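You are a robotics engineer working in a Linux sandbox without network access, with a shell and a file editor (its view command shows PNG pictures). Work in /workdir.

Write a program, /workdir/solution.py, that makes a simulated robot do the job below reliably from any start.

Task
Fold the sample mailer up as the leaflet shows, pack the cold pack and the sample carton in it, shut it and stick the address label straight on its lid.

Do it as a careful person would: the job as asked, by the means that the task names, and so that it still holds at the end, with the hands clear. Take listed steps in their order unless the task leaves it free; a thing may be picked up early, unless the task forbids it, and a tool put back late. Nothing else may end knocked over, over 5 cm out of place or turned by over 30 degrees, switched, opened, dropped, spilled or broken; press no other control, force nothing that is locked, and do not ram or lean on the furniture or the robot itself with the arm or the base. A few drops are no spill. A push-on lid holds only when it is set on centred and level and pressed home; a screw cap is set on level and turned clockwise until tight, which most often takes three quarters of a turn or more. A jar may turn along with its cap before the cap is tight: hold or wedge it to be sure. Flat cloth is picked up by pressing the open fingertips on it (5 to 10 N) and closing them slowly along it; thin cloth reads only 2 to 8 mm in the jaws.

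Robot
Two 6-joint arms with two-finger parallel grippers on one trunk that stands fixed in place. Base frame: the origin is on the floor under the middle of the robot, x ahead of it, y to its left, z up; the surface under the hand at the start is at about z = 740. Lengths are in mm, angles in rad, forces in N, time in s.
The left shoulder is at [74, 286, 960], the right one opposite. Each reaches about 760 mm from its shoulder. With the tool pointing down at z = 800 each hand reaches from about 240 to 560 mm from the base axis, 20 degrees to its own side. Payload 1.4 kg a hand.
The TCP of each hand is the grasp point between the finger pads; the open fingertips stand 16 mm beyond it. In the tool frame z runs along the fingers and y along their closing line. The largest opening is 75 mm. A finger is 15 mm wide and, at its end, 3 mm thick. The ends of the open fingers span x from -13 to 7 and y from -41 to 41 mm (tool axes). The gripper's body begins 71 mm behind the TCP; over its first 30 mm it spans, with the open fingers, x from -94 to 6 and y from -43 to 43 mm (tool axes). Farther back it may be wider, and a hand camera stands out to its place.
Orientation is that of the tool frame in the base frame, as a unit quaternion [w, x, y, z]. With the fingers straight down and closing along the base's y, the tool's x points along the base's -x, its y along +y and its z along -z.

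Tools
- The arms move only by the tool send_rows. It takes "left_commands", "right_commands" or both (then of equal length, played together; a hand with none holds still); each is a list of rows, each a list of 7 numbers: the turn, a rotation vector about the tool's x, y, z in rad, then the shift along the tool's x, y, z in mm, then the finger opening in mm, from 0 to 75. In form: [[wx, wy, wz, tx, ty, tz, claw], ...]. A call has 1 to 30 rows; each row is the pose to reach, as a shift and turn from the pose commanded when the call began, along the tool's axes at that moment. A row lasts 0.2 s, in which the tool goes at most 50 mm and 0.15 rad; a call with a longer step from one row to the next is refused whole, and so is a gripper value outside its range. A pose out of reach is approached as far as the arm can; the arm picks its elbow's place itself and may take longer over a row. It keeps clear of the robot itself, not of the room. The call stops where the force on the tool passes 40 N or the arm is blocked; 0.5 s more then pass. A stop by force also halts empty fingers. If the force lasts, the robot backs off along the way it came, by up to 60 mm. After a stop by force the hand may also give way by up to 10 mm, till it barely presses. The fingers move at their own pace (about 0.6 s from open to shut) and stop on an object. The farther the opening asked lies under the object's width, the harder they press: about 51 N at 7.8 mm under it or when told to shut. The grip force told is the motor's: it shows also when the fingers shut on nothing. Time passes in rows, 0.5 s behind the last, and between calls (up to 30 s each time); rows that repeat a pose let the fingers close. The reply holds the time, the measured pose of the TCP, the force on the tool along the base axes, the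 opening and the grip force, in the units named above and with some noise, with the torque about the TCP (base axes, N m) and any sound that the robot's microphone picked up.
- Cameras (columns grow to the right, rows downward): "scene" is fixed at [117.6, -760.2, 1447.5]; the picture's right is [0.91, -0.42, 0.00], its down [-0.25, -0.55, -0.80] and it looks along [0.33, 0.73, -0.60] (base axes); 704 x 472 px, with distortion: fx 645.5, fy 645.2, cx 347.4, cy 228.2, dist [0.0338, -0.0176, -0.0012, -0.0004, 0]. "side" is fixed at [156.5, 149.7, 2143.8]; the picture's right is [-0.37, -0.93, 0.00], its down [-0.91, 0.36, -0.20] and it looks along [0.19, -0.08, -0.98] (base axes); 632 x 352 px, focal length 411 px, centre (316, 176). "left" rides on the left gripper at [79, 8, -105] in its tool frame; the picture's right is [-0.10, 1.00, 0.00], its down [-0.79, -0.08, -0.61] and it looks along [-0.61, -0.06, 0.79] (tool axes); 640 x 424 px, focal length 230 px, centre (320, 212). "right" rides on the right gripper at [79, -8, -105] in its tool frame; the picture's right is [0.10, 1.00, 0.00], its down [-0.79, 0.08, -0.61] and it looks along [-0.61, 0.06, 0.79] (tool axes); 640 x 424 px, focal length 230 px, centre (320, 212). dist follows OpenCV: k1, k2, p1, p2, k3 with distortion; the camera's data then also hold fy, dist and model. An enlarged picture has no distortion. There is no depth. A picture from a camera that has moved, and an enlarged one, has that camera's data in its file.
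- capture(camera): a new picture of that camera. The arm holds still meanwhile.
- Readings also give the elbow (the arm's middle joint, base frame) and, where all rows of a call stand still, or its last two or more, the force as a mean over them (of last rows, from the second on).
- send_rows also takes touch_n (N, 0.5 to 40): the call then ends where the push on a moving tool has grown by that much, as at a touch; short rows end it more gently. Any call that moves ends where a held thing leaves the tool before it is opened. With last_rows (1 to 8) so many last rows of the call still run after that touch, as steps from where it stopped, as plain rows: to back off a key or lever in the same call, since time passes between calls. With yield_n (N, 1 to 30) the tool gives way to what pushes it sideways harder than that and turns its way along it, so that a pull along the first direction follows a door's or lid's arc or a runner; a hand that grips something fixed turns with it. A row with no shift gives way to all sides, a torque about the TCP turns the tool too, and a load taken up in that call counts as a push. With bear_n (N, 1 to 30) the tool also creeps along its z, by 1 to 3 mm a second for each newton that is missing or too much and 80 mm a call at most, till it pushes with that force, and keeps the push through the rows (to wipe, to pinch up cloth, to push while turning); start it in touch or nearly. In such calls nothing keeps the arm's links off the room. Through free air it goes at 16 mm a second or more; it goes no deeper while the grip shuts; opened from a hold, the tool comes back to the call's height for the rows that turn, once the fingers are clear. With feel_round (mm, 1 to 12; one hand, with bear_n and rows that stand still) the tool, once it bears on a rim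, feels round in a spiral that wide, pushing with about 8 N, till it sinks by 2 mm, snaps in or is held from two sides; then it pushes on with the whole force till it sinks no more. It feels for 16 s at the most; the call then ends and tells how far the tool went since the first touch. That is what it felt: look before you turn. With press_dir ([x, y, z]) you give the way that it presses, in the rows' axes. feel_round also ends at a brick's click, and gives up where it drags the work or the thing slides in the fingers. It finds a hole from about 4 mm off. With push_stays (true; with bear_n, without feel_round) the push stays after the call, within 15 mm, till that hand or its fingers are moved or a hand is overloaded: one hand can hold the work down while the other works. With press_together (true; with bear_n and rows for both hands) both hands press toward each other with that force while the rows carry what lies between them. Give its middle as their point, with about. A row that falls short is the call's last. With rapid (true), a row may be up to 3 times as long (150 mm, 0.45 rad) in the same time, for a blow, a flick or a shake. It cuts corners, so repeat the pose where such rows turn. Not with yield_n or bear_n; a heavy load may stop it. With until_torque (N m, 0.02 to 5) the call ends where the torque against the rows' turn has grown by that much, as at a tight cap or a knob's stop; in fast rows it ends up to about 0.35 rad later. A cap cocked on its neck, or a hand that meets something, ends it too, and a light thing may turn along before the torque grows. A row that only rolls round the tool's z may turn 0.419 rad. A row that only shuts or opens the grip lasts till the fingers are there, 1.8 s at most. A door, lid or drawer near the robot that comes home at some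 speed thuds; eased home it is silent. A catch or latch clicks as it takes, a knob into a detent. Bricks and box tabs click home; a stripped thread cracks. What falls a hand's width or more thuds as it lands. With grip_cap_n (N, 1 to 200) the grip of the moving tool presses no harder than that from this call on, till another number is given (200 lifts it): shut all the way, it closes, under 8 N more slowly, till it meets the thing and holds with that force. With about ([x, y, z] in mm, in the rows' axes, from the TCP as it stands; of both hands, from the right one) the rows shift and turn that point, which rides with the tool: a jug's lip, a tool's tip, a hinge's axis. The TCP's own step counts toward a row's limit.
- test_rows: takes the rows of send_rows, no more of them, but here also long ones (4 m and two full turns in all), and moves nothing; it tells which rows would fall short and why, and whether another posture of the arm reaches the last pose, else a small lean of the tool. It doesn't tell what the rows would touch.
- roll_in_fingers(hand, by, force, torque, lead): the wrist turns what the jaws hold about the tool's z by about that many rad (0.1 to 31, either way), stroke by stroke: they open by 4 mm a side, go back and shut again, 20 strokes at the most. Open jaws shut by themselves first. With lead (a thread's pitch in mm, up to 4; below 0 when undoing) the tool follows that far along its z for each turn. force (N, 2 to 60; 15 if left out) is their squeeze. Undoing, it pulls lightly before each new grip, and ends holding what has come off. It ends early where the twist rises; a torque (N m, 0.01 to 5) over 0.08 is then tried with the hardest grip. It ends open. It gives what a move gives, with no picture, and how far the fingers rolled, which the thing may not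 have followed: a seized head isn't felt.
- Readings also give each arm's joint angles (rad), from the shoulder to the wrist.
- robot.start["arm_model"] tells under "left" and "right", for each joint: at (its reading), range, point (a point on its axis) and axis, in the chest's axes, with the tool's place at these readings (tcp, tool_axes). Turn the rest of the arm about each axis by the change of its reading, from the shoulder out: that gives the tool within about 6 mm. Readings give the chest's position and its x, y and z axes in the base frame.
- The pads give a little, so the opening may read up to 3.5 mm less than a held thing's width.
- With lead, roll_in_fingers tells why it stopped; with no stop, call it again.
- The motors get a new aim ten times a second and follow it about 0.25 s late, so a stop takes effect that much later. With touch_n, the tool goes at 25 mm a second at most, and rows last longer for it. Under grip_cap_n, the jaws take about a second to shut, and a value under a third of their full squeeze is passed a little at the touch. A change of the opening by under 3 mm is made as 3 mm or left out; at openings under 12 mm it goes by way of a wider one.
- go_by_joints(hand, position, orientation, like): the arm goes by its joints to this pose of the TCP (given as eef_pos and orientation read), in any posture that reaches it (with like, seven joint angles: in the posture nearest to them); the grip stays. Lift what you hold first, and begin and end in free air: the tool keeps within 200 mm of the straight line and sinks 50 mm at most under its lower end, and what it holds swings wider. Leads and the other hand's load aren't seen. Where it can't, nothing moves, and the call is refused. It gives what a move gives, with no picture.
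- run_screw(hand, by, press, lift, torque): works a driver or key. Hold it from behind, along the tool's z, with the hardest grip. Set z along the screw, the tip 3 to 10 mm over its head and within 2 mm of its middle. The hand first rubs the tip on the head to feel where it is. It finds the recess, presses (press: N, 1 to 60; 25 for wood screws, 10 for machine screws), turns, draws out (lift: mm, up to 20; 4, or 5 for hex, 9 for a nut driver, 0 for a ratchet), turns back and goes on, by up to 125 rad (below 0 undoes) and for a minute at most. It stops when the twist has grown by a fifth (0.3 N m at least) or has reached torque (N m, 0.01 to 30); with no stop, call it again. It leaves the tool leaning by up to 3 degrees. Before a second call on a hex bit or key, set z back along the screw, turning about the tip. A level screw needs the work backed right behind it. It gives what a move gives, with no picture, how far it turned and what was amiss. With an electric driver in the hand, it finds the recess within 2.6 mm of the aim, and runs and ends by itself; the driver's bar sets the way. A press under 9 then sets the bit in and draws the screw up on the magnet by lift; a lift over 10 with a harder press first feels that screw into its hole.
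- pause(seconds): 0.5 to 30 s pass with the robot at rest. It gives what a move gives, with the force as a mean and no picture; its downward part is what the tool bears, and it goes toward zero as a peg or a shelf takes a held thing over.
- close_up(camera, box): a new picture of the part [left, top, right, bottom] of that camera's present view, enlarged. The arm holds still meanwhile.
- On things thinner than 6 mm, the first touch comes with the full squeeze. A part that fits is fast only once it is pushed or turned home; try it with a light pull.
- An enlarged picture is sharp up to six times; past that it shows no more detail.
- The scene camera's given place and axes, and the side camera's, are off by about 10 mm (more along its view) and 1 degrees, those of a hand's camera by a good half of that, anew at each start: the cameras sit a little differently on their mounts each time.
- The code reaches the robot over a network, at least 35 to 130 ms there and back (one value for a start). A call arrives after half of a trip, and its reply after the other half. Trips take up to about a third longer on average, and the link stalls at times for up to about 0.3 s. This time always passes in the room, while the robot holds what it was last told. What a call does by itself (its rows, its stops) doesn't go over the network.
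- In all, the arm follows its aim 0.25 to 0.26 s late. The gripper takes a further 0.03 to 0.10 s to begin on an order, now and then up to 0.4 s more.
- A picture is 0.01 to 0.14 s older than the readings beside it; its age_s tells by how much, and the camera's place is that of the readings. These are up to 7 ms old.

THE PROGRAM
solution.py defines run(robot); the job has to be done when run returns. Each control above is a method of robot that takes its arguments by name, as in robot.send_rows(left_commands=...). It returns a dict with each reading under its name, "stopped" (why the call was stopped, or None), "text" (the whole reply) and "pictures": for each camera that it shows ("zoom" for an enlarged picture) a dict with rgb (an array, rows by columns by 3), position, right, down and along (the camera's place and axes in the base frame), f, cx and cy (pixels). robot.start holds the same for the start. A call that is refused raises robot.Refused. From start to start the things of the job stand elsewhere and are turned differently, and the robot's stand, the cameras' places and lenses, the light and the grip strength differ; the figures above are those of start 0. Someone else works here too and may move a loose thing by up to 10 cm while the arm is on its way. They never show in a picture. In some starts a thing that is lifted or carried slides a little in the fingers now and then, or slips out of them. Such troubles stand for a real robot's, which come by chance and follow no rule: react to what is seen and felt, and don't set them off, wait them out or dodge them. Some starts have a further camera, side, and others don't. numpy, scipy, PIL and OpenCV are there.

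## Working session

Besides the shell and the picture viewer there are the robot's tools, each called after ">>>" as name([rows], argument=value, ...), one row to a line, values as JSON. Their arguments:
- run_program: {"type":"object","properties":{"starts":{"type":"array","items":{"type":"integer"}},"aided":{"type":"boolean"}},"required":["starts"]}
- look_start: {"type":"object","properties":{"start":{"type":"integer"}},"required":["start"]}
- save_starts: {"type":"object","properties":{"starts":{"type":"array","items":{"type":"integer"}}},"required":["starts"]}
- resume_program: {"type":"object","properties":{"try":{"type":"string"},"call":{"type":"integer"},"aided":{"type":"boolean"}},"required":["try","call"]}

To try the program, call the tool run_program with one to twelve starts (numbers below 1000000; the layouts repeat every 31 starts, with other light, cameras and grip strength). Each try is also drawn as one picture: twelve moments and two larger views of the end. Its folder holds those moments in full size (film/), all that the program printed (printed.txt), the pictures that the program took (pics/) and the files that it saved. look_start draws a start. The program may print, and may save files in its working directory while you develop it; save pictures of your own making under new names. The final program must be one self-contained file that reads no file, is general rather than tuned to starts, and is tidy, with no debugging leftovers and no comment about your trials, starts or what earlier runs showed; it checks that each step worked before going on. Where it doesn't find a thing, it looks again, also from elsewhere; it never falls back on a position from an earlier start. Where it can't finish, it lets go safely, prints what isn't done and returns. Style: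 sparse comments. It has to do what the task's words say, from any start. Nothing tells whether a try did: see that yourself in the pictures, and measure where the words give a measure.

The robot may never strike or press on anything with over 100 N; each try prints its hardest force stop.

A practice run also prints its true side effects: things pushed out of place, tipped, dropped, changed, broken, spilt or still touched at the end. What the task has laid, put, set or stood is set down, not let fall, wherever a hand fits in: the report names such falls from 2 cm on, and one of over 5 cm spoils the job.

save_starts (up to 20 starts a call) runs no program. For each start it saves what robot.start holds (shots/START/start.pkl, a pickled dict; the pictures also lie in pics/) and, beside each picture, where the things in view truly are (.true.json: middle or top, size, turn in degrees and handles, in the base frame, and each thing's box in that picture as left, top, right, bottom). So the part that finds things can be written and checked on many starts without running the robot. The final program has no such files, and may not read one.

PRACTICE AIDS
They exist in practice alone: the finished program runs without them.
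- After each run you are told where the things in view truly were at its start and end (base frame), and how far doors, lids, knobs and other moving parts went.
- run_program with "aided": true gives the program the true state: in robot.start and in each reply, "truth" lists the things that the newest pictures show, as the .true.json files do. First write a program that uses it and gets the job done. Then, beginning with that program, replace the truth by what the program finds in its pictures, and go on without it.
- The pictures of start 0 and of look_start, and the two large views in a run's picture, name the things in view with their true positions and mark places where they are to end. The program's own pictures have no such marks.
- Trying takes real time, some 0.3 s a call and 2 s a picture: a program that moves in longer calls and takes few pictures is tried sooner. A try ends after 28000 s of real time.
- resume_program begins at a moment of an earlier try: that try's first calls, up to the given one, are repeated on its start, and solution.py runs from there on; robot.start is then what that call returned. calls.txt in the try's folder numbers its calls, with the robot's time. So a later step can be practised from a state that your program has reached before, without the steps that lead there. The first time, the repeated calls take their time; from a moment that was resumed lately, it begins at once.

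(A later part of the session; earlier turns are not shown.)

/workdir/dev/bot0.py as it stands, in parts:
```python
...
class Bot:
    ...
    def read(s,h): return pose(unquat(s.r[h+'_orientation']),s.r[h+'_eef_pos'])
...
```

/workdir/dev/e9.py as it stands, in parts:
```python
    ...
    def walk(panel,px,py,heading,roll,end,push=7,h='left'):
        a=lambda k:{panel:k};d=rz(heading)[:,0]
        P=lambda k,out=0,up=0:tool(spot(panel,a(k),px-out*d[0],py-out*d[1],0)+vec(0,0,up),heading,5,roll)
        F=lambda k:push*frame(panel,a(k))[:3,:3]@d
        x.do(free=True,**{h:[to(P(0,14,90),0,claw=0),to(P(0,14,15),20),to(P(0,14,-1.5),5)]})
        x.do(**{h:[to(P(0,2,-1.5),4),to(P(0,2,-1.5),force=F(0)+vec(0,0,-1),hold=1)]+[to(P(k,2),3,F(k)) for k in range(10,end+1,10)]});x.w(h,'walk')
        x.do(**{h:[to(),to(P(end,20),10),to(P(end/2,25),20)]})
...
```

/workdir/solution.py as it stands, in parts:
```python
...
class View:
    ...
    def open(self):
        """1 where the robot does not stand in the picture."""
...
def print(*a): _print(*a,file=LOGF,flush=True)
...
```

```bash
cd /workdir; cat src/i_fold.py
```

```text
# ---------------------------------------------------------------- folding

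LIFTED = "left back ear"
BLANK_HOLD = tool((-40, 80, CARD), 42, 31)
FLOOR_HOLD = tool((-58, -25, CARD), 20, 40, -30)


def ear_grip(front=0.0, back=0.0):
    """The left hand's grip on the back ear, with the creases before it at these angles."""
    angles = {LIFTED: np.interp(front, (20, 60), (32, 21)), "back": back}
    return hinged(-59, front) @ frame(LIFTED, angles) @ tool((-99, 92, CARD / 2), -5, 90, 90)


def lift_ear(b):
    """Walks the ear up by its edge, so that a finger fits under it."""
    def edge(angle, out, up=0):
        return raised(tool(spot(LIFTED, {LIFTED: angle}, -140.4 - out, 84, 0), 0, 8, 90), up)

    def inward(angle):
        return 6 * frame(LIFTED, {LIFTED: angle})[:3, 0]

    down = -2.5 * UP
    b.approach("left", 0, edge(0, 16, 50), to(edge(0, 16, 15), 20), to(edge(0, 16, -1), 5), to(force=down))
    b.do("left", [to(edge(0, 2, -1), 4, down + (2.5, 0, 0)), to(force=down + (4.5, 0, 0)), to(force=inward(0) + down / 2, hold=1),
                  to(force=inward(0)), *[to(edge(k, 2), 3, inward(k)) for k in (9, 18, 27, 36, 45)],
                  to(edge(45, 8), 8), to(edge(45, 22), 10), to(edge(22, 28, 20), 20)], braced=True)
    b.bent(LIFTED, 24)


@insisting("the back ear could not be gripped", 4)
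def take_ear(b, hand="left"):
    if b.angles[LIFTED] < 12:
        if not b.held():
            b.hold("right", BLANK_HOLD, 18)
        lift_ear(b)
        b.look([hand], LIFTED)
    grip = ear_grip()
    wide = shift(*12 * grip[:3, 1] * np.sign(grip[2, 1])) @ grip
    b.approach("left", 34, shift(-62, 0, 25) @ wide, to(shift(-58, 0, 0) @ wide, 10), to(wide, 8))
    b.do("left", [to(grip, 4, claw=0, hold=3)])
    if b.pinches("left"):
        b.angles[LIFTED] = 32
        b.lift_off("right")
        return True
    b.let_go("left", 34, 60)
    b.look(["left"], LIFTED)
    return False


@insisting("the front wall does not stay up")
def crease_front(b):
    """Holds the front wall down and swings the rest of the blank up about its crease."""
    def lifted(k):
        return ear_grip(front=k), rx(k), (b.moment("front", k) + 40 * np.cos(np.radians(k))) / 151 * UP

    if not b.pinches("left"):
        b.let_go("left", 34, 60)
        take_ear(b)
    b.hold("right", tool((-20, -88, CARD), 30, 32, -30), 12)
    b.sweep("left", [[lifted(k) for k in ks] for ks in ((10, 20, 30), (40, 50, 60), (70, 78))], 12)
    b.bent("front", 78)
    b.do("left", [to(ear_grip(front=k), 15) for k in (68, 58, 48, 38)])
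    held = b.goal("right")
    b.do("right", b.eased("right") + [to(hinged(-59, -15) @ backed(held, 20), 8), to(raised(backed(held, 60), 30), 20)])
    b.do("left", [to(ear_grip(front=k), 12) for k in (28, 18, 8, 0)])
    b.look(["right"], "front")
    return b.angles["front"] > 22


@insisting("the back wall does not lift")
def lever_back(b):
    """Levers the back wall up by its ear, so that a finger fits under it."""
    def levered(k):
        return ear_grip(back=k), rx(k), 0.8 * b.moment("back", k) / 34 * UP

    if not b.pinches("left"):
        take_ear(b)
    b.hold("right", FLOOR_HOLD, 18)
    b.sweep("left", [[levered(15), levered(30)], [levered(44)]], 3)
    b.bent("back", 44)
    rest = ear_grip(back=b.angles["back"])
    b.do("left", [to(rest, 4), to(claw=24, hold=2), to(backed(rest, 50), 10)], braced=True)
    b.angles[LIFTED] = 17
    b.look(["left"], "back", LIFTED)
    return b.angles["back"] > 10


def back_push(b, angle, drag=None):
    """The stage of a sweep that has the back wall at this angle."""
    y, slope = np.interp(angle, (55, 114), (122, 118)), np.interp(angle, (35, 48, 90, 114, 158), (24, 19, 19, 25, 37))
    drag = np.interp(angle, (45, 80, 124, 140, 158), (0, 0.3, 0.35, 0.3, 0.15)) if drag is None else drag
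    force = (b.moment("back", angle) + 35 * np.cos(np.radians(angle)) + 56 * max(0, angle - 135)) / (y - 59)
    return against("back" if y < 122 else "lid", {"back": angle}, -66, y, 5, 90 - slope, 90), rx(angle), force * vec(0, -drag, 1)


def behind_back(b, angle):
    return shift(0, 15, 0) @ back_push(b, angle - 4)[0]


def aside(T, distance, height=0):
    """The pushing finger drawn out to the side, with the hand swung round toward the front."""
    return shift(-distance, 0, height) @ about(T[:3, 3], rz(distance / 5)) @ T


def release_back(b, angle):
    """Lets the back wall spring back from this angle."""
    b.bent("back", angle + 2)
    clear = behind_back(b, b.angles["back"] - 6)
    easing = [back_push(b, k, 0.2) for k in np.arange(angle - 13, b.angles["back"], -14)]
    b.do("left", [to(T, 10, R @ push) for T, R, push in easing]
         + [to(clear, 8), to(aside(clear, 110), 20), to(aside(clear, 130, 60), 30)], braced=True)
    b.lift_off("right", 70)
    b.look(HANDS, "back", "lid", "left back ear", "right back ear")


@insisting("the back wall does not come up")
def raise_back(b):
    """Slips a finger under the back wall and bends that over until the lid nears the holding hand."""
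    def under(x, z):
        return tool((x, 122, z), 5, 63, 90)

    if not b.rig.arms["right"].force.any():
        b.hold("right", FLOOR_HOLD, 18)
    mouth = under(-115, 4)
    b.approach("left", 0, aside(mouth, 60, 26), to(aside(mouth, 35), 10), to(mouth, 8))
    b.do("left", [to(under(-85, 4), 6, (1, 0, 0.3)), to(under(-64, 7), 5, (1.5, 0, 1))])
    b.sweep("left", [[back_push(b, k) for k in ks] for ks in ((35,), (45, 55), (68, 80), (92, 104), (114,), (114,))])
    release_back(b, 114)
    return b.angles["back"] > 42


@insisting("the back wall does not stay up")
def crease_back(b):
    """Bends the back wall on and keeps it there until it takes a set, with the mailer held beside the lid's way."""
    fetch(b, 18)
    rest = min(75, b.angles["back"])
    start = behind_back(b, rest)
    b.hold("right", tool((-184, 0, CARD), 45, 18, 45), 25)
    b.approach("left", 0, aside(start, 110), to(start, 12))
    b.sweep("left", [[back_push(b, k) for k in ks] for ks in ((rest + 5, (rest + 90) / 2, 85), (100, 112), (124, 134), (142, 147), (151,), (151,))])
    b.rig.wait(30)
    b.bent("back", 168)
    release_back(b, 151)
    return b.angles["back"] > 78


def front_grip(angle, slant=0.0):
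    """The grip on the front wall at this angle, or the hand astride it while it leans out farther by the slant."""
    height = min(33, 62 * np.cos(np.radians(slant)) - 20)
    out = 62 * np.sin(np.radians(slant)) + height * np.tan(np.radians(slant))
    return hinged(-59, 90 - angle) @ tool((-42, -59 - out / 2, height), 0, 36)


@insisting("the front wall could not be gripped")
def take_front(b, hand):
    """Grips the front wall, stands it upright and holds the mailer down by it."""
    angle = max(84, b.angles["front"])
    slant = min(60, angle - b.angles["front"])
    around = front_grip(angle, slant)
    b.approach(hand, 38 + slant / 4, backed(around, 70), to(backed(around, 35), 15), to(around, 8))
    righting = [to(front_grip(angle, k), 4, claw=5 + k / 2, hold=1) for k in np.arange(slant, 15, -11)]
    if b.do(hand, righting + [to(front_grip(angle), 4, -4 * UP, claw=0, hold=4)]) and b.pinches(hand):
        b.do(hand, [to(front_grip(90.5), 4, -6 * UP, hold=2)])
        b.angles["front"] = 90
        return True
    b.let_go(hand, 38)
    b.look([hand], "front")
    return False


def pull_to_site(b):
    def room_for(hand):
        return min(ease(hand, [M @ for_hand(hand, front_grip(86))], b.room.solids() + mailer_solids(M, b.angles), hull(38, 72))
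                   for M in (b.M, b.sites[b.stage]))

    front, hand = b.angles["front"], best((room_for(hand) + 0.1 * SIDE[hand], hand) for hand in HANDS)[1]
    take_front(b, hand)
    b.shove(hand, 6)
    b.do(hand, [to(front_grip(max(80, front)), 4, -3 * UP)])
    b.let_go(hand, 38)
    b.angles["front"] = front
    b.look(HANDS, "front")


def fetch(b, within):
    """Brings an open mailer that no hand holds to its site, if it lies farther off than this."""
    if not b.fetching and b.angles["lid"] < 45 and b.off_site(within):
        b.fetching = True
        try:
            push_to_site(b) if b.angles["front"] < 15 else pull_to_site(b)
        finally:
            b.fetching = False


def raise_walls(b):
    b.hold("right", BLANK_HOLD, 18)
    b.look(["left"])
    lift_ear(b)
    take_ear(b)
    b.move_on("left", take_ear, 0)
    crease_front(b)
    lever_back(b)
    raise_back(b)
    b.next_stage()
    crease_back(b)
    take_front(b, "left")
    b.look(["right"], "front")


@insisting("an ear does not stay in")
def fold_ear(b, hand, wall):
    """Presses an ear flat against its wall, twice, so that it springs back to a right angle."""
    ear, model = f"{hand} {wall} ear", f"left {wall} ear"
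    end = 172 if wall == "back" else 166

    def pushed(k, share=1.0):
        angles = {**b.angles, model: k}
        if wall == "back":
            y, attitude = np.interp(k, (90, 140), (72, 66)), (np.interp(k, (0, 90, 165), (0, 30, 45)), 55, 75)
        else:
            y, attitude = -76, (np.interp(k, (0, 90, 165), (-10, 15, 6)), 45, 85)
        return against(model, angles, -127, y, *attitude), frame(model, angles)[:3, :3], share * b.moment(ear, k) / 42 * vec(0.2, 0, 1)

    start = pushed(np.clip(b.angles[ear] - 18, -30, -22))[0]
    start[2, 3] = max(start[2, 3], 6)
    b.approach(hand, 0, raised(backed(start, 60), 30), to(backed(start, 40), 20), to(start, 10))
    strokes = (0, 20, 40), (60, 80, 100), (120, 140), (155, end), (end, 145, 130, 145, 160, end), (end,)
    b.sweep(hand, [[pushed(k) for k in ks] for ks in strokes], 8)
    back = [pushed(*stage) for stage in ((145, 0.4), (120, 0.2), (95, 0), (70, 0))]
    b.do(hand, [to(T, 12, R @ push) for T, R, push in back] + [to(raised(backed(back[-1][0], 50), 30), 20)], braced=True)
    b.bent(ear, end - 4)
    if wall == "back":
        b.angles["back"] = min(b.angles["back"], 70)
    b.look([hand], ear)
    return b.angles[ear] > 78


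def stand_back(b, hand):
    """Draws the back wall upright again by its ear, which turns in a light grip."""
    def grip(angle):
        return tool(spot(LIFTED, {"back": angle, LIFTED: 90}, -122, 76), 0, 0, 90, 40)

    start = grip(b.angles["back"])
    b.approach(hand, 32, backed(start, 95), to(backed(start, 45), 15), to(start, 7, hold=1))
    b.do(hand, [to(claw=0, hold=8)], grip_cap_n=8)
    if b.pinches(hand):
        b.do(hand, [to(grip(k), 3, rx(k) @ vec(0, -0.9, 0.4) * force, hold=hold)
                    for k, force, hold in ((77, 3.7, 0), (84, 5, 0), (91, 6, 2), (93, 9, 15)) if k > b.angles["back"]], braced=True)
        b.angles["back"] = 86
    b.let_go(hand, 32, 95)
    b.look([hand], f"{hand} back ear")


def fold_ears(b):
    """Each hand folds the ears on its side while the other one holds the front wall."""
    for hand in ("right", "left"):
        b.move_on(other(hand), take_front)
        for wall in ("back", "front"):
            fold_ear(b, hand, wall)
        if hand == "right":
            take_front(b, "right")
            b.let_go("left", 38)
            b.look(["left"])


def wall_grip(z, gap=9.4, tilt=0):
    """The hand astride a side wall, its outer finger on the outer face."""
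    return tool((gap / 2 - 89.8, -12, z), 0, tilt, 90, 19)


@insisting("a side wall could not be gripped")
def take_wall(b, hand):
    b.approach(hand, 30, backed(wall_grip(18), 80), to(wall_grip(18), 8))
    if b.do(hand, [to(claw=0, hold=4), to(force=-10 * UP, hold=1)]) and b.pinches(hand):
        return True
    b.let_go(hand)
    b.look([hand])
    return False


def seat_tabs(b, hand):
    """Draws the inner wall down in a light grip until its tabs click into the floor."""
    for grip, push in ((7, 14), (7, 14), (10, 19), (12, 22)):
        b.do(hand, [to(claw=0, hold=7)], grip_cap_n=grip)
        b.do(hand, [to(wall_grip(12), 2, -0.85 * push * UP, hold=1), to(wall_grip(6), 2, -push * UP, hold=2)])
        if "click" in b.rig.heard:
            break
        b.do(hand, [to(force=-3 * UP), to(claw=17, hold=3), to(wall_grip(22), 4, hold=1)], grip_cap_n=200)
        b.do(hand, [to(claw=0, hold=5)])
    b.do(hand, [to(force=-10 * UP, claw=0, hold=4)], grip_cap_n=200)
    return "click" in b.rig.heard


def press_top(b, hand):
    b.hold(hand, tool((-82.5, -2, 67), 0, 0, 0, 12), 25)
    b.lift_off(hand)


def get_under(b, hand):
    """Slips the shut fingers under a flat side wall, while the other hand tips the mailer."""
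    holder, under = other(hand), tool((-195, -12, 6), 0, 46, 90, 19)
    held = b.goal(holder)
    b.travel(hand, b.place(hand, shift(-40, 0, 45) @ under), 0)
    b.do(holder, [to(force=-4 * UP), to(about((-88, 0, 0), ry(-8)) @ held, 5, hold=1)])
    b.do(hand, [to(shift(-38, 0, 0) @ under, 12), to(under, 8)], free=True)
    b.do(holder, [to(held, 5), to(force=-12 * UP, hold=1)])
    b.angles[hand + " outer"] = 6
    b.look([], hand + " outer")


def right_again(b, hand):
    """Stands up a side wall that has sprung half open, with one finger outside it and the other over the inner wall."""
    def astride(angle, gap, tilt, out=0):
        T = tool(spot("left outer", {"left outer": angle}, -126, -12, -out), 0, tilt, 90, 19)
        return shift(*gap / 2 * T[:3, 1] * np.sign(T[0, 1])) @ T

    start = astride(b.angles[hand + " outer"], 75, 52, 12)
    b.approach(hand, 75, backed(start, 70), to(start, 10))
    b.do(hand, [to(astride(k, gap, tilt), 5, (k / 25, 0, 0), gap) for k, gap, tilt in ((65, 75, 50), (88, 68, 46), (90, 56, 42), (90, 44, 36))],
         braced=True)


@insisting("a side wall does not lock")
def roll_side(b, hand):
    """Raises the outer wall, rolls the inner one in over the ears and keeps hold of both."""
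    outer, top, inner = (f"{hand} {part}" for part in ("outer", "top", "inner"))

    def pushed(up, over, tilt, gap=0, s=25, pull=0.0):
        angles = {"left outer": up, "left top": over / 2, "left inner": over / 2}
        place = ("left inner", angles, -158.1 - s, -12)
        T = against(*place, 0, tilt, 90, 19) if up + over < 190 else tool(spot(*place, 0), 0, tilt, 90, 19)
        force = max(b.moment(top, over / 2) / (s + 3), b.moment(outer, up) / (s + 3 + 63 * np.cos(np.radians(over))) if over < 30 else 0)
        return shift(*-gap / 2 * T[:3, 1] * np.sign(T[0, 1])) @ T, frame("left inner", angles)[:3, :3], force * vec(-pull, 0, 1)

    if b.angles[outer] < 25:
        for _ in range(4):
            if b.angles["back"] < (81.5 if hand == "left" else 76):
                with contextlib.suppress(Miss):
                    stand_back(b, hand)
        get_under(b, hand)
        b.sweep(hand, [[pushed(20, 3, 46, s=40), pushed(35, 6, 45, s=40), pushed(50, 14, 45, s=30)], [pushed(65, 24, 44), pushed(80, 40, 40)]], 8)
        T, R, push = pushed(80, 40, 40, 44)
        b.do(hand, [to(between(b.goal(hand), T, i / 4), 8, R @ push, claw=11 * i) for i in (1, 2, 3, 4)])
        b.sweep(hand, [[pushed(88, 62, 34, 44, pull=0.2), pushed(90, 90, 26, 44, pull=0.3)]], 7)
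    else:
        right_again(b, hand)
    b.sweep(hand, [[pushed(90, 110, 20, 44, 28, 0.2), pushed(90, 128, 14, 44, 32)]], 7)
    b.do(hand, [to(wall_grip(28, 44, 6), 4, -3 * UP), to(wall_grip(18, 44), 4, -2 * UP, hold=1)])
    b.rig.heard = ""
    for _ in range(3):
        if b.do(hand, [to(wall_grip(18, gap), 3, claw=gap) for gap in (36, 28, 20) if gap < b.gap(hand)] + [to(wall_grip(18), 3, claw=0, hold=4)]):
            break
    b.angles.update(dict.fromkeys((outer, top, inner, f"{hand} front ear", f"{hand} back ear"), 90))
    if not seat_tabs(b, hand):
        b.let_go(hand, 44, 100)
        b.look([hand], outer, inner, "back")
        if b.angles[outer] < 80:
            b.angles.update({top: 30, inner: 30})
            b.look([hand], outer, top, inner)
            return False
        press_top(b, hand)
        take_wall(b, hand)
    b.angles.update(dict.fromkeys((outer, inner, "front", "back"), 90))
    return True


def roll_sides(b):
    roll_side(b, "left")
    b.let_go("right", 38)
    b.look(["right"], "right front ear", "right back ear")
    b.move_on("left", take_wall)
    roll_side(b, "right")
    b.let_go("right")
    b.move_on("left", take_wall)
    b.let_go("left")
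    b.look(HANDS, "lid")
    for hand in HANDS:
        press_top(b, hand)
        b.lookout(hand)
    walls = "front", "back", "left outer", "right outer"
    b.look(HANDS, "lid", *walls)
    if min(b.angles[wall] for wall in walls) < 80:
        raise Trouble("the walls have sprung open")
    b.angles.update(dict.fromkeys(walls, 90))
    b.look([], "lid")
```

```bash
cd /workdir; cat src/j_pack.py src/k_shut.py; python -m pyflakes --version 2>&1; python dev/build.py; wc solution.py; awk 'length>130' solution.py | wc -l
```

```text
# ---------------------------------------------------------------- packing

def sight_near(b, camera, name, near):
    view = b.rig.zoom(camera, tf(near, 1.9 * corners_of(name)))
    return view and sighting(view, name, near)


def holds(b, name):
    return abs(b.gap("left") - THINGS[name][2] + 1) < 5


def pick(b, name):
    """Takes a thing by its long sides; tells whether that has worked."""
    find(b, name)
    easy, T = grasp(b, b.things[name], b.solids("left", name))
    if easy < 0:
        slide(b, name, free_spot(b, name))
        return False
    b.travel("left", raised(T @ GRIP, 40), 75)
    b.rig.settle("left")
    seen = sight_near(b, "left", name, T)
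    if seen is None or np.linalg.norm((seen - T)[:3, 3]) > 13 or abs(wrap(yaw_of(seen) - yaw_of(T), 180)) > 6:
        return False
    b.rig.follow("left", [to(T @ GRIP, 8, hold=1)], free=True)
    b.rig.settle("left")
    b.rig.follow("left", [to(claw=0, hold=7)], grip_cap_n=8)
    if holds(b, name):
        b.rig.follow("left", [to(raised(T @ GRIP, 12), 6)], free=True)
        del b.room.blocks[name]
        return True
    b.rig.follow("left", [to(claw=75, hold=3), to(raised(T @ GRIP, 50), 12)])
    return False


def berth(name, packed):
    """Where in the mailer a thing is to lie: along its depth, beside what is in it or else on top of that."""
    _, length, width, height = THINGS[name]
    for x in (36, -30, -42, 42):
        place = flat(x, 2, 90, CARD + height)
        if Block(place, (length / 2, width / 2), 0).beside(packed).min(initial=99) > 6:
            return place
    return flat(np.clip(packed[:, 0].mean(), -30, 30), 2, 90, packed[:, 2].max() + height)


def laying(place, y=0, z=0):
    """The hand's pose with a thing over its place in the mailer, leaning clear of the side wall."""
    x = place[0, 3]
    return shift(0, y, z) @ about((x - 26 * np.sign(x), 0, place[2, 3] - 9), ry(-np.sign(x) * max(0, abs(x) - 22) * 0.8)) @ place @ GRIP


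def reach_inside(b):
    for x in (36, -30):
        for z in (0, 90):
            b.travel("left", b.M @ laying(flat(x, 2, 90, 12), 0, z), 60)


def lying_inside(b, name, place):
    """Points round the thing's top, in the mailer's frame, if it lies in there; else None."""
    b.approach("left", 75, tool((9, -25, 135), 0), to())
    plane = b.M @ shift(0, 0, place[2, 3])
    view = b.rig.zoom("left", tf(plane, 1.9 * corners_of(name)))
    seen = sighting(view, name, plane)
    if seen is None:
        grid = table_grid(-76, 77, -54, 55, 2, 25).reshape(-1, 3)
        patch = grid[sample(view.mask(THINGS[name][0]), view.project(tf(b.M, grid))) > 0.5]
        return patch if len(patch) > 200 else None
    rim = tf(inv(b.M) @ seen, edge_points([corners_of(name)[1::2]])[0])
    if abs(rim[:, 0]).max() < 83 and abs(rim[:, 1]).max() < 63:
        return rim
    b.things[name] = seen
    return None


def put_down(b):
    """Lowers what the left hand holds until it meets something, and lets go of it."""
    T = b.rig.arms["left"].goal
    b.rig.follow("left", [to(raised(T, TABLE + 3 - T[2, 3]), 5, hold=2)], touch_n=12)
    b.rig.follow("left", [to(claw=75, hold=3), to(raised(b.rig.tip("left"), 50), 12)], grip_cap_n=200)


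def slid_back(b, name):
    """How far the thing in the hand sticks out toward the camera, beyond where it was taken."""
    colour, length, _, height = THINGS[name]
    view, grid = b.rig.look("left"), table_grid(-length / 2 - 28, -length / 2 - 3, -12, 12, 1, -height)
    shown = sample(view.mask(colour), view.project(tf(b.rig.tip("left") @ inv(GRIP), grid))).mean(0) > 0.6
    return 3 + len(shown) - shown.argmax() if shown.any() else 0


def bring_over(b, name, place):
    """Carries the thing in the hand to over its place; tells whether it and the mailer are both there."""
    load = tf(inv(GRIP), corners_of(name))
    for last in (False, False, True):
        there = b.carry("left", b.M @ laying(place, -4, 96 - place[2, 3]), load)
        if not holds(b, name):
            return False
        if there and (last or b.lies_still()):
            return True
        b.look(["right"])
        if b.off_site(45):
            return False
    return False


def pack(b, name, packed):
    """Lays a thing in the mailer; gives the points round its top."""
    place = berth(name, packed)
    for _ in range(6):
        fetch(b, 35)
        if not pick(b, name):
            continue
        taken = b.rig.arms["left"].goal
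        if bring_over(b, name, place):
            y = 2 + slid_back(b, name)
            if b.do("left", [to(laying(place, y, 90 - place[2, 3]), 8), to(laying(place, y, 24), 8)], free=True):
                b.rig.settle("left", 1.5)
                b.do("left", [to(laying(place, y), 4), to(force=-3 * UP), to(laying(place, y + 4), 3, -2 * UP, hold=1), to()])
            b.do("left", [to(claw=THINGS[name][2] + 5, hold=3), to(laying(place, 2, 34), 8), to(laying(place, -12, 94), 20)], grip_cap_n=200)
        elif holds(b, name):
            b.carry("left", taken, tf(inv(GRIP), corners_of(name)))
            put_down(b)
            continue
        rim = lying_inside(b, name, place)
        if rim is not None:
            return rim
    raise Trouble(f"the {name} could not be packed")


def pack_goods(b):
    packed = np.zeros((0, 3))
    for name in GOODS:
        packed = np.vstack([packed, pack(b, name, packed)])


# ---------------------------------------------------------------- shutting the lid

@insisting("the lid could not be gripped")
def hold_lid(b):
    grip = frame("lid", b.angles) @ inv(frame("lid", {"back": 90})) @ tool((-62, 59, 122), 0, 70)
    b.approach("right", 40, backed(grip, 95), to(grip, 12, hold=1))
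    b.do("right", [to(claw=0, hold=4)])
    held = b.pinches("right")
    if not held:
        b.let_go("right", 40, 95)
    b.look(["left"], "lid")
    return held


def flap_leg(b, crease, angle):
    """The leg that brings a flap of the lid to this angle with one finger, the other one behind the lid."""
    model = crease.replace("right", "left")
    angles, gap = {**b.angles, model: angle}, np.interp(angle, (80, 115, 140, 172), (75, 52, 38, 8))
    x, y, tilt, lever = (-48, 278.8, 64, 42) if crease == "tuck" else (-114.7, 174, 70, 38)
    T = tool(spot(model, angles, x, y, 0), np.interp(angle, (40, 140), (20, 0)), tilt)
    T = T @ shift(0, gap / 2 + np.interp(angle, (0, 60, 120), (7, 3, 0)), 0)
    return to(T, 9, frame(model, angles)[:3, 2] * b.moment(crease, angle) / lever * np.interp(angle, (115, 140), (1, 0)), claw=gap)


FLAP_STAGES = (0, 20, 40, 60, 70, 80, 90, 102, 115, 128, 140, 156)


def fold_flap(b, hand, crease):
    """Bends a flap toward the lid and keeps both between the fingers. The left wing is pinched flat, for a firm hold."""
    end = {"tuck": 122, "left wing": 172, "right wing": 155}[crease]
    start = flap_leg(b, crease, min(-28, b.angles[crease] - 20))[0]
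    b.approach(hand, 75, backed(start, 50), to(start, 15))
    b.do(hand, [flap_leg(b, crease, k) for k in FLAP_STAGES if k < end - 5], braced=True)
    T, _, push, claw, _ = flap_leg(b, crease, end)
    b.do(hand, [to(T, 5, push - UP, claw if end < 170 else 0, hold=4)])
    b.angles[crease] = end


def release_flap(b, hand, crease):
    """Lets the flap spring back slowly, so that it keeps its set."""
    end, rest = b.angles[crease], 0.557 * b.angles[crease]
    legs = [flap_leg(b, crease, k) for k in FLAP_STAGES[::-1] if rest - 30 < k < end - 5]
    b.do(hand, [to(T, 6, claw=claw, hold=1) for T, _, _, claw, _ in legs] + [to(backed(legs[-1][0], 55), 20)])
    b.angles[crease] = rest


@insisting("the lid's flaps do not stay in")
def fold_flaps(b):
    """Folds the wings square. The tuck flap is left wider, for its spring is what keeps the lid shut."""
    fresh = b.angles["right wing"] < 35
    if fresh:
        hold_lid(b)
    else:
        fold_flap(b, "right", "right wing")
    if b.angles["tuck"] < 52:
        fold_flap(b, "left", "tuck")
        release_flap(b, "left", "tuck")
        b.look(["left"], "tuck", "lid")
    fold_flap(b, "left", "left wing")
    if fresh:
        b.let_go("right", 40, 95)
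        b.look([])
        fold_flap(b, "right", "right wing")
    b.look([])
    for hand in HANDS:
        release_flap(b, hand, hand + " wing")
    b.look(HANDS, "lid", "tuck", "left wing", "right wing")
    return min(b.angles["left wing"], b.angles["right wing"]) > 76 and b.angles["tuck"] > 50


def lower_lid(b):
    """Lowers the lid with its tuck flap pinched inward, so that this passes behind the front wall."""
    hinge = vec(0, 59, 64.5)

    def normal(angle):
        return frame("lid", {"back": 90, "lid": angle})[:3, 2]

    def on_lid(angle, radius, gap, force, lean=0, more=0):
        T = tool(spot("lid", {"back": 90, "lid": angle}, -22, 122.2 + radius, 0), 0, 14, 0, lean)
        return to(T @ shift(0, -gap / 2, 0), 7, force * normal(angle) + more, claw=gap)

    def astride(angle, tuck, wider=0):
        """One finger on the lid and one on the flap, with the push that the two creases take."""
        angles = {"back": 90, "lid": angle, "tuck": tuck}
        contact = spot("tuck", angles, -22, 271, 0)
        span = spot("lid", angles, -22, 200, 0) - contact
        push = frame("tuck", angles)[:3, 2] * b.moment("tuck", tuck) / 34
        force = (b.moment("lid", angle) - np.cross(contact - hinge, push)[0]) / 77.8
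        return on_lid(angle, 77.8, min(75, np.linalg.norm(span) + wider), force, np.degrees(np.arctan2(span[2], span[1])), push)

    def touch():
        _, y, z = tf(b.tip("left"), (0, b.gap("left") / 2, 0)) - hinge
        return np.degrees(np.arctan2(-y, z)), np.hypot(y, z)

    b.hold("right", tool((-84, -25, 66), 0, 62, 90), 12)
    start = on_lid(min(0, b.angles["lid"]) - 8, 100, 75, 0)[0]
    b.approach("left", 75, backed(start, 50), to(start, 12))
    b.do("left", [on_lid(k, 100, 75, force) for k, force in ((0, 1), *((k, 2.5) for k in range(10, 71, 10)), (55, 1), (35, 0))], braced=True)
    b.bent("lid", 70)
    rest, first = min(80, b.angles["tuck"]), np.clip(b.angles["lid"], 48, 53)
    over, *_, gap, _ = astride(first - 6, rest, 16)
    b.do("left", [to(backed(over, 25), 12, claw=gap), to(over, 7)], free=True)
    b.rig.settle("left")
    b.do("left", [astride(first, rest, 8)], braced=True)
    b.do("left", [astride(first, k) for k in (80, 95, 110, 122)] + [astride(first, 122, -4)[:4] + (3,)], braced=True, grip_cap_n=14)
    if b.gap("left") > 44:
        b.do("left", [to(over, 6, claw=75), to(backed(over, 70), 12)], grip_cap_n=200)
        b.lift_off("right")
        return
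    b.do("left", [astride(k, 122, -4) for k in np.linspace(first, 70, 5)[1:]], braced=True)
    (angle, radius), lean = touch(), np.degrees(np.arcsin(b.tip("left")[2, 1]))
    b.do("left", [on_lid(angle, radius, b.gap("left") + 8, 2.2, lean - 8), on_lid(angle + 1, radius, 52, 2.6, 12),
                  on_lid(angle + 3, radius, 70, 3, 4), on_lid(80, radius, 75, 4, 2)], braced=True, grip_cap_n=200)
    b.lift_off("right")
    b.do("left", [on_lid(90, radius, 75, 6), to(force=-10 * UP, hold=2)])
    b.lift_off("left", 80)
    b.angles.update({"lid": 88, "tuck": 90})


@insisting("the lid does not shut", 5)
def shut_lid(b):
    if b.angles["lid"] < 68:
        lower_lid(b)
        b.look(HANDS, "lid", "tuck")
    if b.angles["lid"] < 68:
        return False
    home = b.hold("left", tool((-10, -42, 66), 0, 14), 16) > -1.5
    b.lift_off("left")
    b.angles.update({"lid": 91 if home else 82, "tuck": 89})
    b.look(HANDS)
    return home
python3.13: No module named pyflakes
  2780  16980 127443 solution.py
25
```

```bash
cd /workdir; grep -n '.\{126,\}' src/*.py | awk -F: '{print $1":"$2": "length($0)}' | wc -l; grep -n '.\{131,\}' src/*.py; cat > tmp/unused.py <<'E'
import ast,re,collections
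s=open('/workdir/solution.py').read();t=ast.parse(s)
words=collections.Counter(re.findall(r'[A-Za-z_]\w*',s))
for n in ast.walk(t):
    if isinstance(n,(ast.FunctionDef,ast.ClassDef)) and words[n.name]<2: print('unused def',n.name)
    if isinstance(n,ast.FunctionDef):
        stored={x.id for x in ast.walk(n) if isinstance(x,ast.Name) and isinstance(x.ctx,ast.Store)}|{a.arg for a in n.args.args}
        loaded={x.id for x in ast.walk(n) if isinstance(x,ast.Name) and isinstance(x.ctx,ast.Load)}
        u={x for x in stored-loaded if not x.startswith('_') and x!='self'}
        if u: print(n.name,u)
for n in t.body:
    if isinstance(n,ast.Assign):
        for x in ast.walk(n):
            if isinstance(x,ast.Name) and isinstance(x.ctx,ast.Store) and words[x.id]<2: print('unused',x.id)
E
python tmp/unused.py; cat dev/ed.py
```

```text
41
src/b_arm.py:137:                arm.command, arm.aim, arm.goal, arm.astray = arm.q + arm.band(arm.q) * arm.sense + arm.bias, arm.q, arm.true(), True
src/b_arm.py:170:            commands[brace] = [(holder.lead(holder.goal, vec(*(-0.55 * push[:2]), holder.force[2])), holder.claw) for push in pushes]
src/c_vis.py:216:    return np.array([(*p, z) for p in rectangle(-length / 2, length / 2, -width / 2, width / 2) for z in (-1, 1)]) * (1, 1, height % 76)
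src/c_vis.py:246:            if max(*(least * (0.95, 1) - sides), *(sides - most)) < slack and cv2.contourArea(cv2.convexHull(contour)) > 0.8 * sides.prod():
src/e_box.py:31:        hand_name + " top": (hand_name + " outer", (151.4 * sign, 0), (sign, 0), mirrored(rectangle(151.4, 158.1, -56, 56), sign)),
src/e_fit.py:19:CHARTS = [cv2.fillPoly(np.zeros((640, 640), np.uint8), [np.int32(np.round((outline + 320) * 16))], 1, shift=4) for *_, outline in PANELS.values()]
src/e_fit.py:50:            behind.append(np.where((t > 0) & (chart[cell[..., 1], cell[..., 0]] > 0), (t - 1) * np.linalg.norm(ray, axis=-1), np.inf))
src/f_room.py:88:        ways = np.concatenate([carried(states[:, None], paths[None, ..., :2]), (states[:, None, None, 2] + paths[..., 2])[..., None]], -1)
src/f_room.py:124:                options.append((ease(hand, poses, room.solids(), hull(0)) - abs(roll) / 900 - np.linalg.norm(poses[4][:3, 3] - shoulder(hand)) / 2000, hand, poses))
src/f_way.py:17:    panels = [solid(M @ frame(name, angles), (*outline.min(0), 0), (*outline.max(0), CARD)) for name, (*_, outline) in PANELS.items()]
src/g_bench.py:213:        shapes = [mailer_points(self.M, angles) for angles in (self.angles, {**self.angles, **{c: 0 for c in loose if c == "lid"}})]
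src/h_setup.py:125:        tops = [best([(score, M)] + [(rate(P), P) for P in (flat(*(*M[:2, 3], yaw_of(M)) + step) for step in steps)]) for score, M in tops]
src/h_setup.py:166:                options.append((200 * min(0.6, grasp(b, move @ T, b.room.solids(name))[0]) + 6 * min(passing, 15) + 2 * min(room, 40)
src/i_fold.py:142:    b.sweep("left", [[back_push(b, k) for k in ks] for ks in ((rest + 5, (rest + 90) / 2, 85), (100, 112), (124, 134), (142, 147), (151,), (151,))])
src/i_fold.py:224:        return against(model, angles, -127, y, *attitude), frame(model, angles)[:3, :3], share * b.moment(ear, k) / 42 * vec(0.2, 0, 1)
src/i_fold.py:250:                    for k, force, hold in ((77, 3.7, 0), (84, 5, 0), (91, 6, 2), (93, 9, 15)) if k > b.angles["back"]], braced=True)
src/i_fold.py:321:    b.do(hand, [to(astride(k, gap, tilt), 5, (k / 25, 0, 0), gap) for k, gap, tilt in ((65, 75, 50), (88, 68, 46), (90, 56, 42), (90, 44, 36))],
src/i_fold.py:334:        force = max(b.moment(top, over / 2) / (s + 3), b.moment(outer, up) / (s + 3 + 63 * np.cos(np.radians(over))) if over < 30 else 0)
src/i_fold.py:343:        b.sweep(hand, [[pushed(20, 3, 46, s=40), pushed(35, 6, 45, s=40), pushed(50, 14, 45, s=30)], [pushed(65, 24, 44), pushed(80, 40, 40)]], 8)
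src/i_fold.py:353:        if b.do(hand, [to(wall_grip(18, gap), 3, claw=gap) for gap in (36, 28, 20) if gap < b.gap(hand)] + [to(wall_grip(18), 3, claw=0, hold=4)]):
src/j_pack.py:50:    return shift(0, y, z) @ about((x - 26 * np.sign(x), 0, place[2, 3] - 9), ry(-np.sign(x) * max(0, abs(x) - 22) * 0.8)) @ place @ GRIP
src/j_pack.py:119:            b.do("left", [to(claw=THINGS[name][2] + 5, hold=3), to(laying(place, 2, 34), 8), to(laying(place, -12, 94), 20)], grip_cap_n=200)
src/k_shut.py:24:    return to(T, 9, frame(model, angles)[:3, 2] * b.moment(crease, angle) / lever * np.interp(angle, (115, 140), (1, 0)), claw=gap)
src/k_shut.py:100:    b.do("left", [on_lid(k, 100, 75, force) for k, force in ((0, 1), *((k, 2.5) for k in range(10, 71, 10)), (55, 1), (35, 0))], braced=True)
src/k_shut.py:107:    b.do("left", [astride(first, k) for k in (80, 95, 110, 122)] + [astride(first, 122, -4)[:4] + (3,)], braced=True, grip_cap_n=14)
grasp {'b'}
shortfall {'hand'}
def sub(p,*pairs):
    p=p if p[0]=='/' else '/workdir/src/'+p;s=open(p).read()
    for a,b in pairs:
        if isinstance(a,tuple): i=s.index(a[0]);j=s.index(a[1],i) if a[1] else len(s);s=s[:i]+b+s[j:]
        else:
            assert a in s,(p,a);s=s.replace(a,b)
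    open(p,'w').write(s)
```

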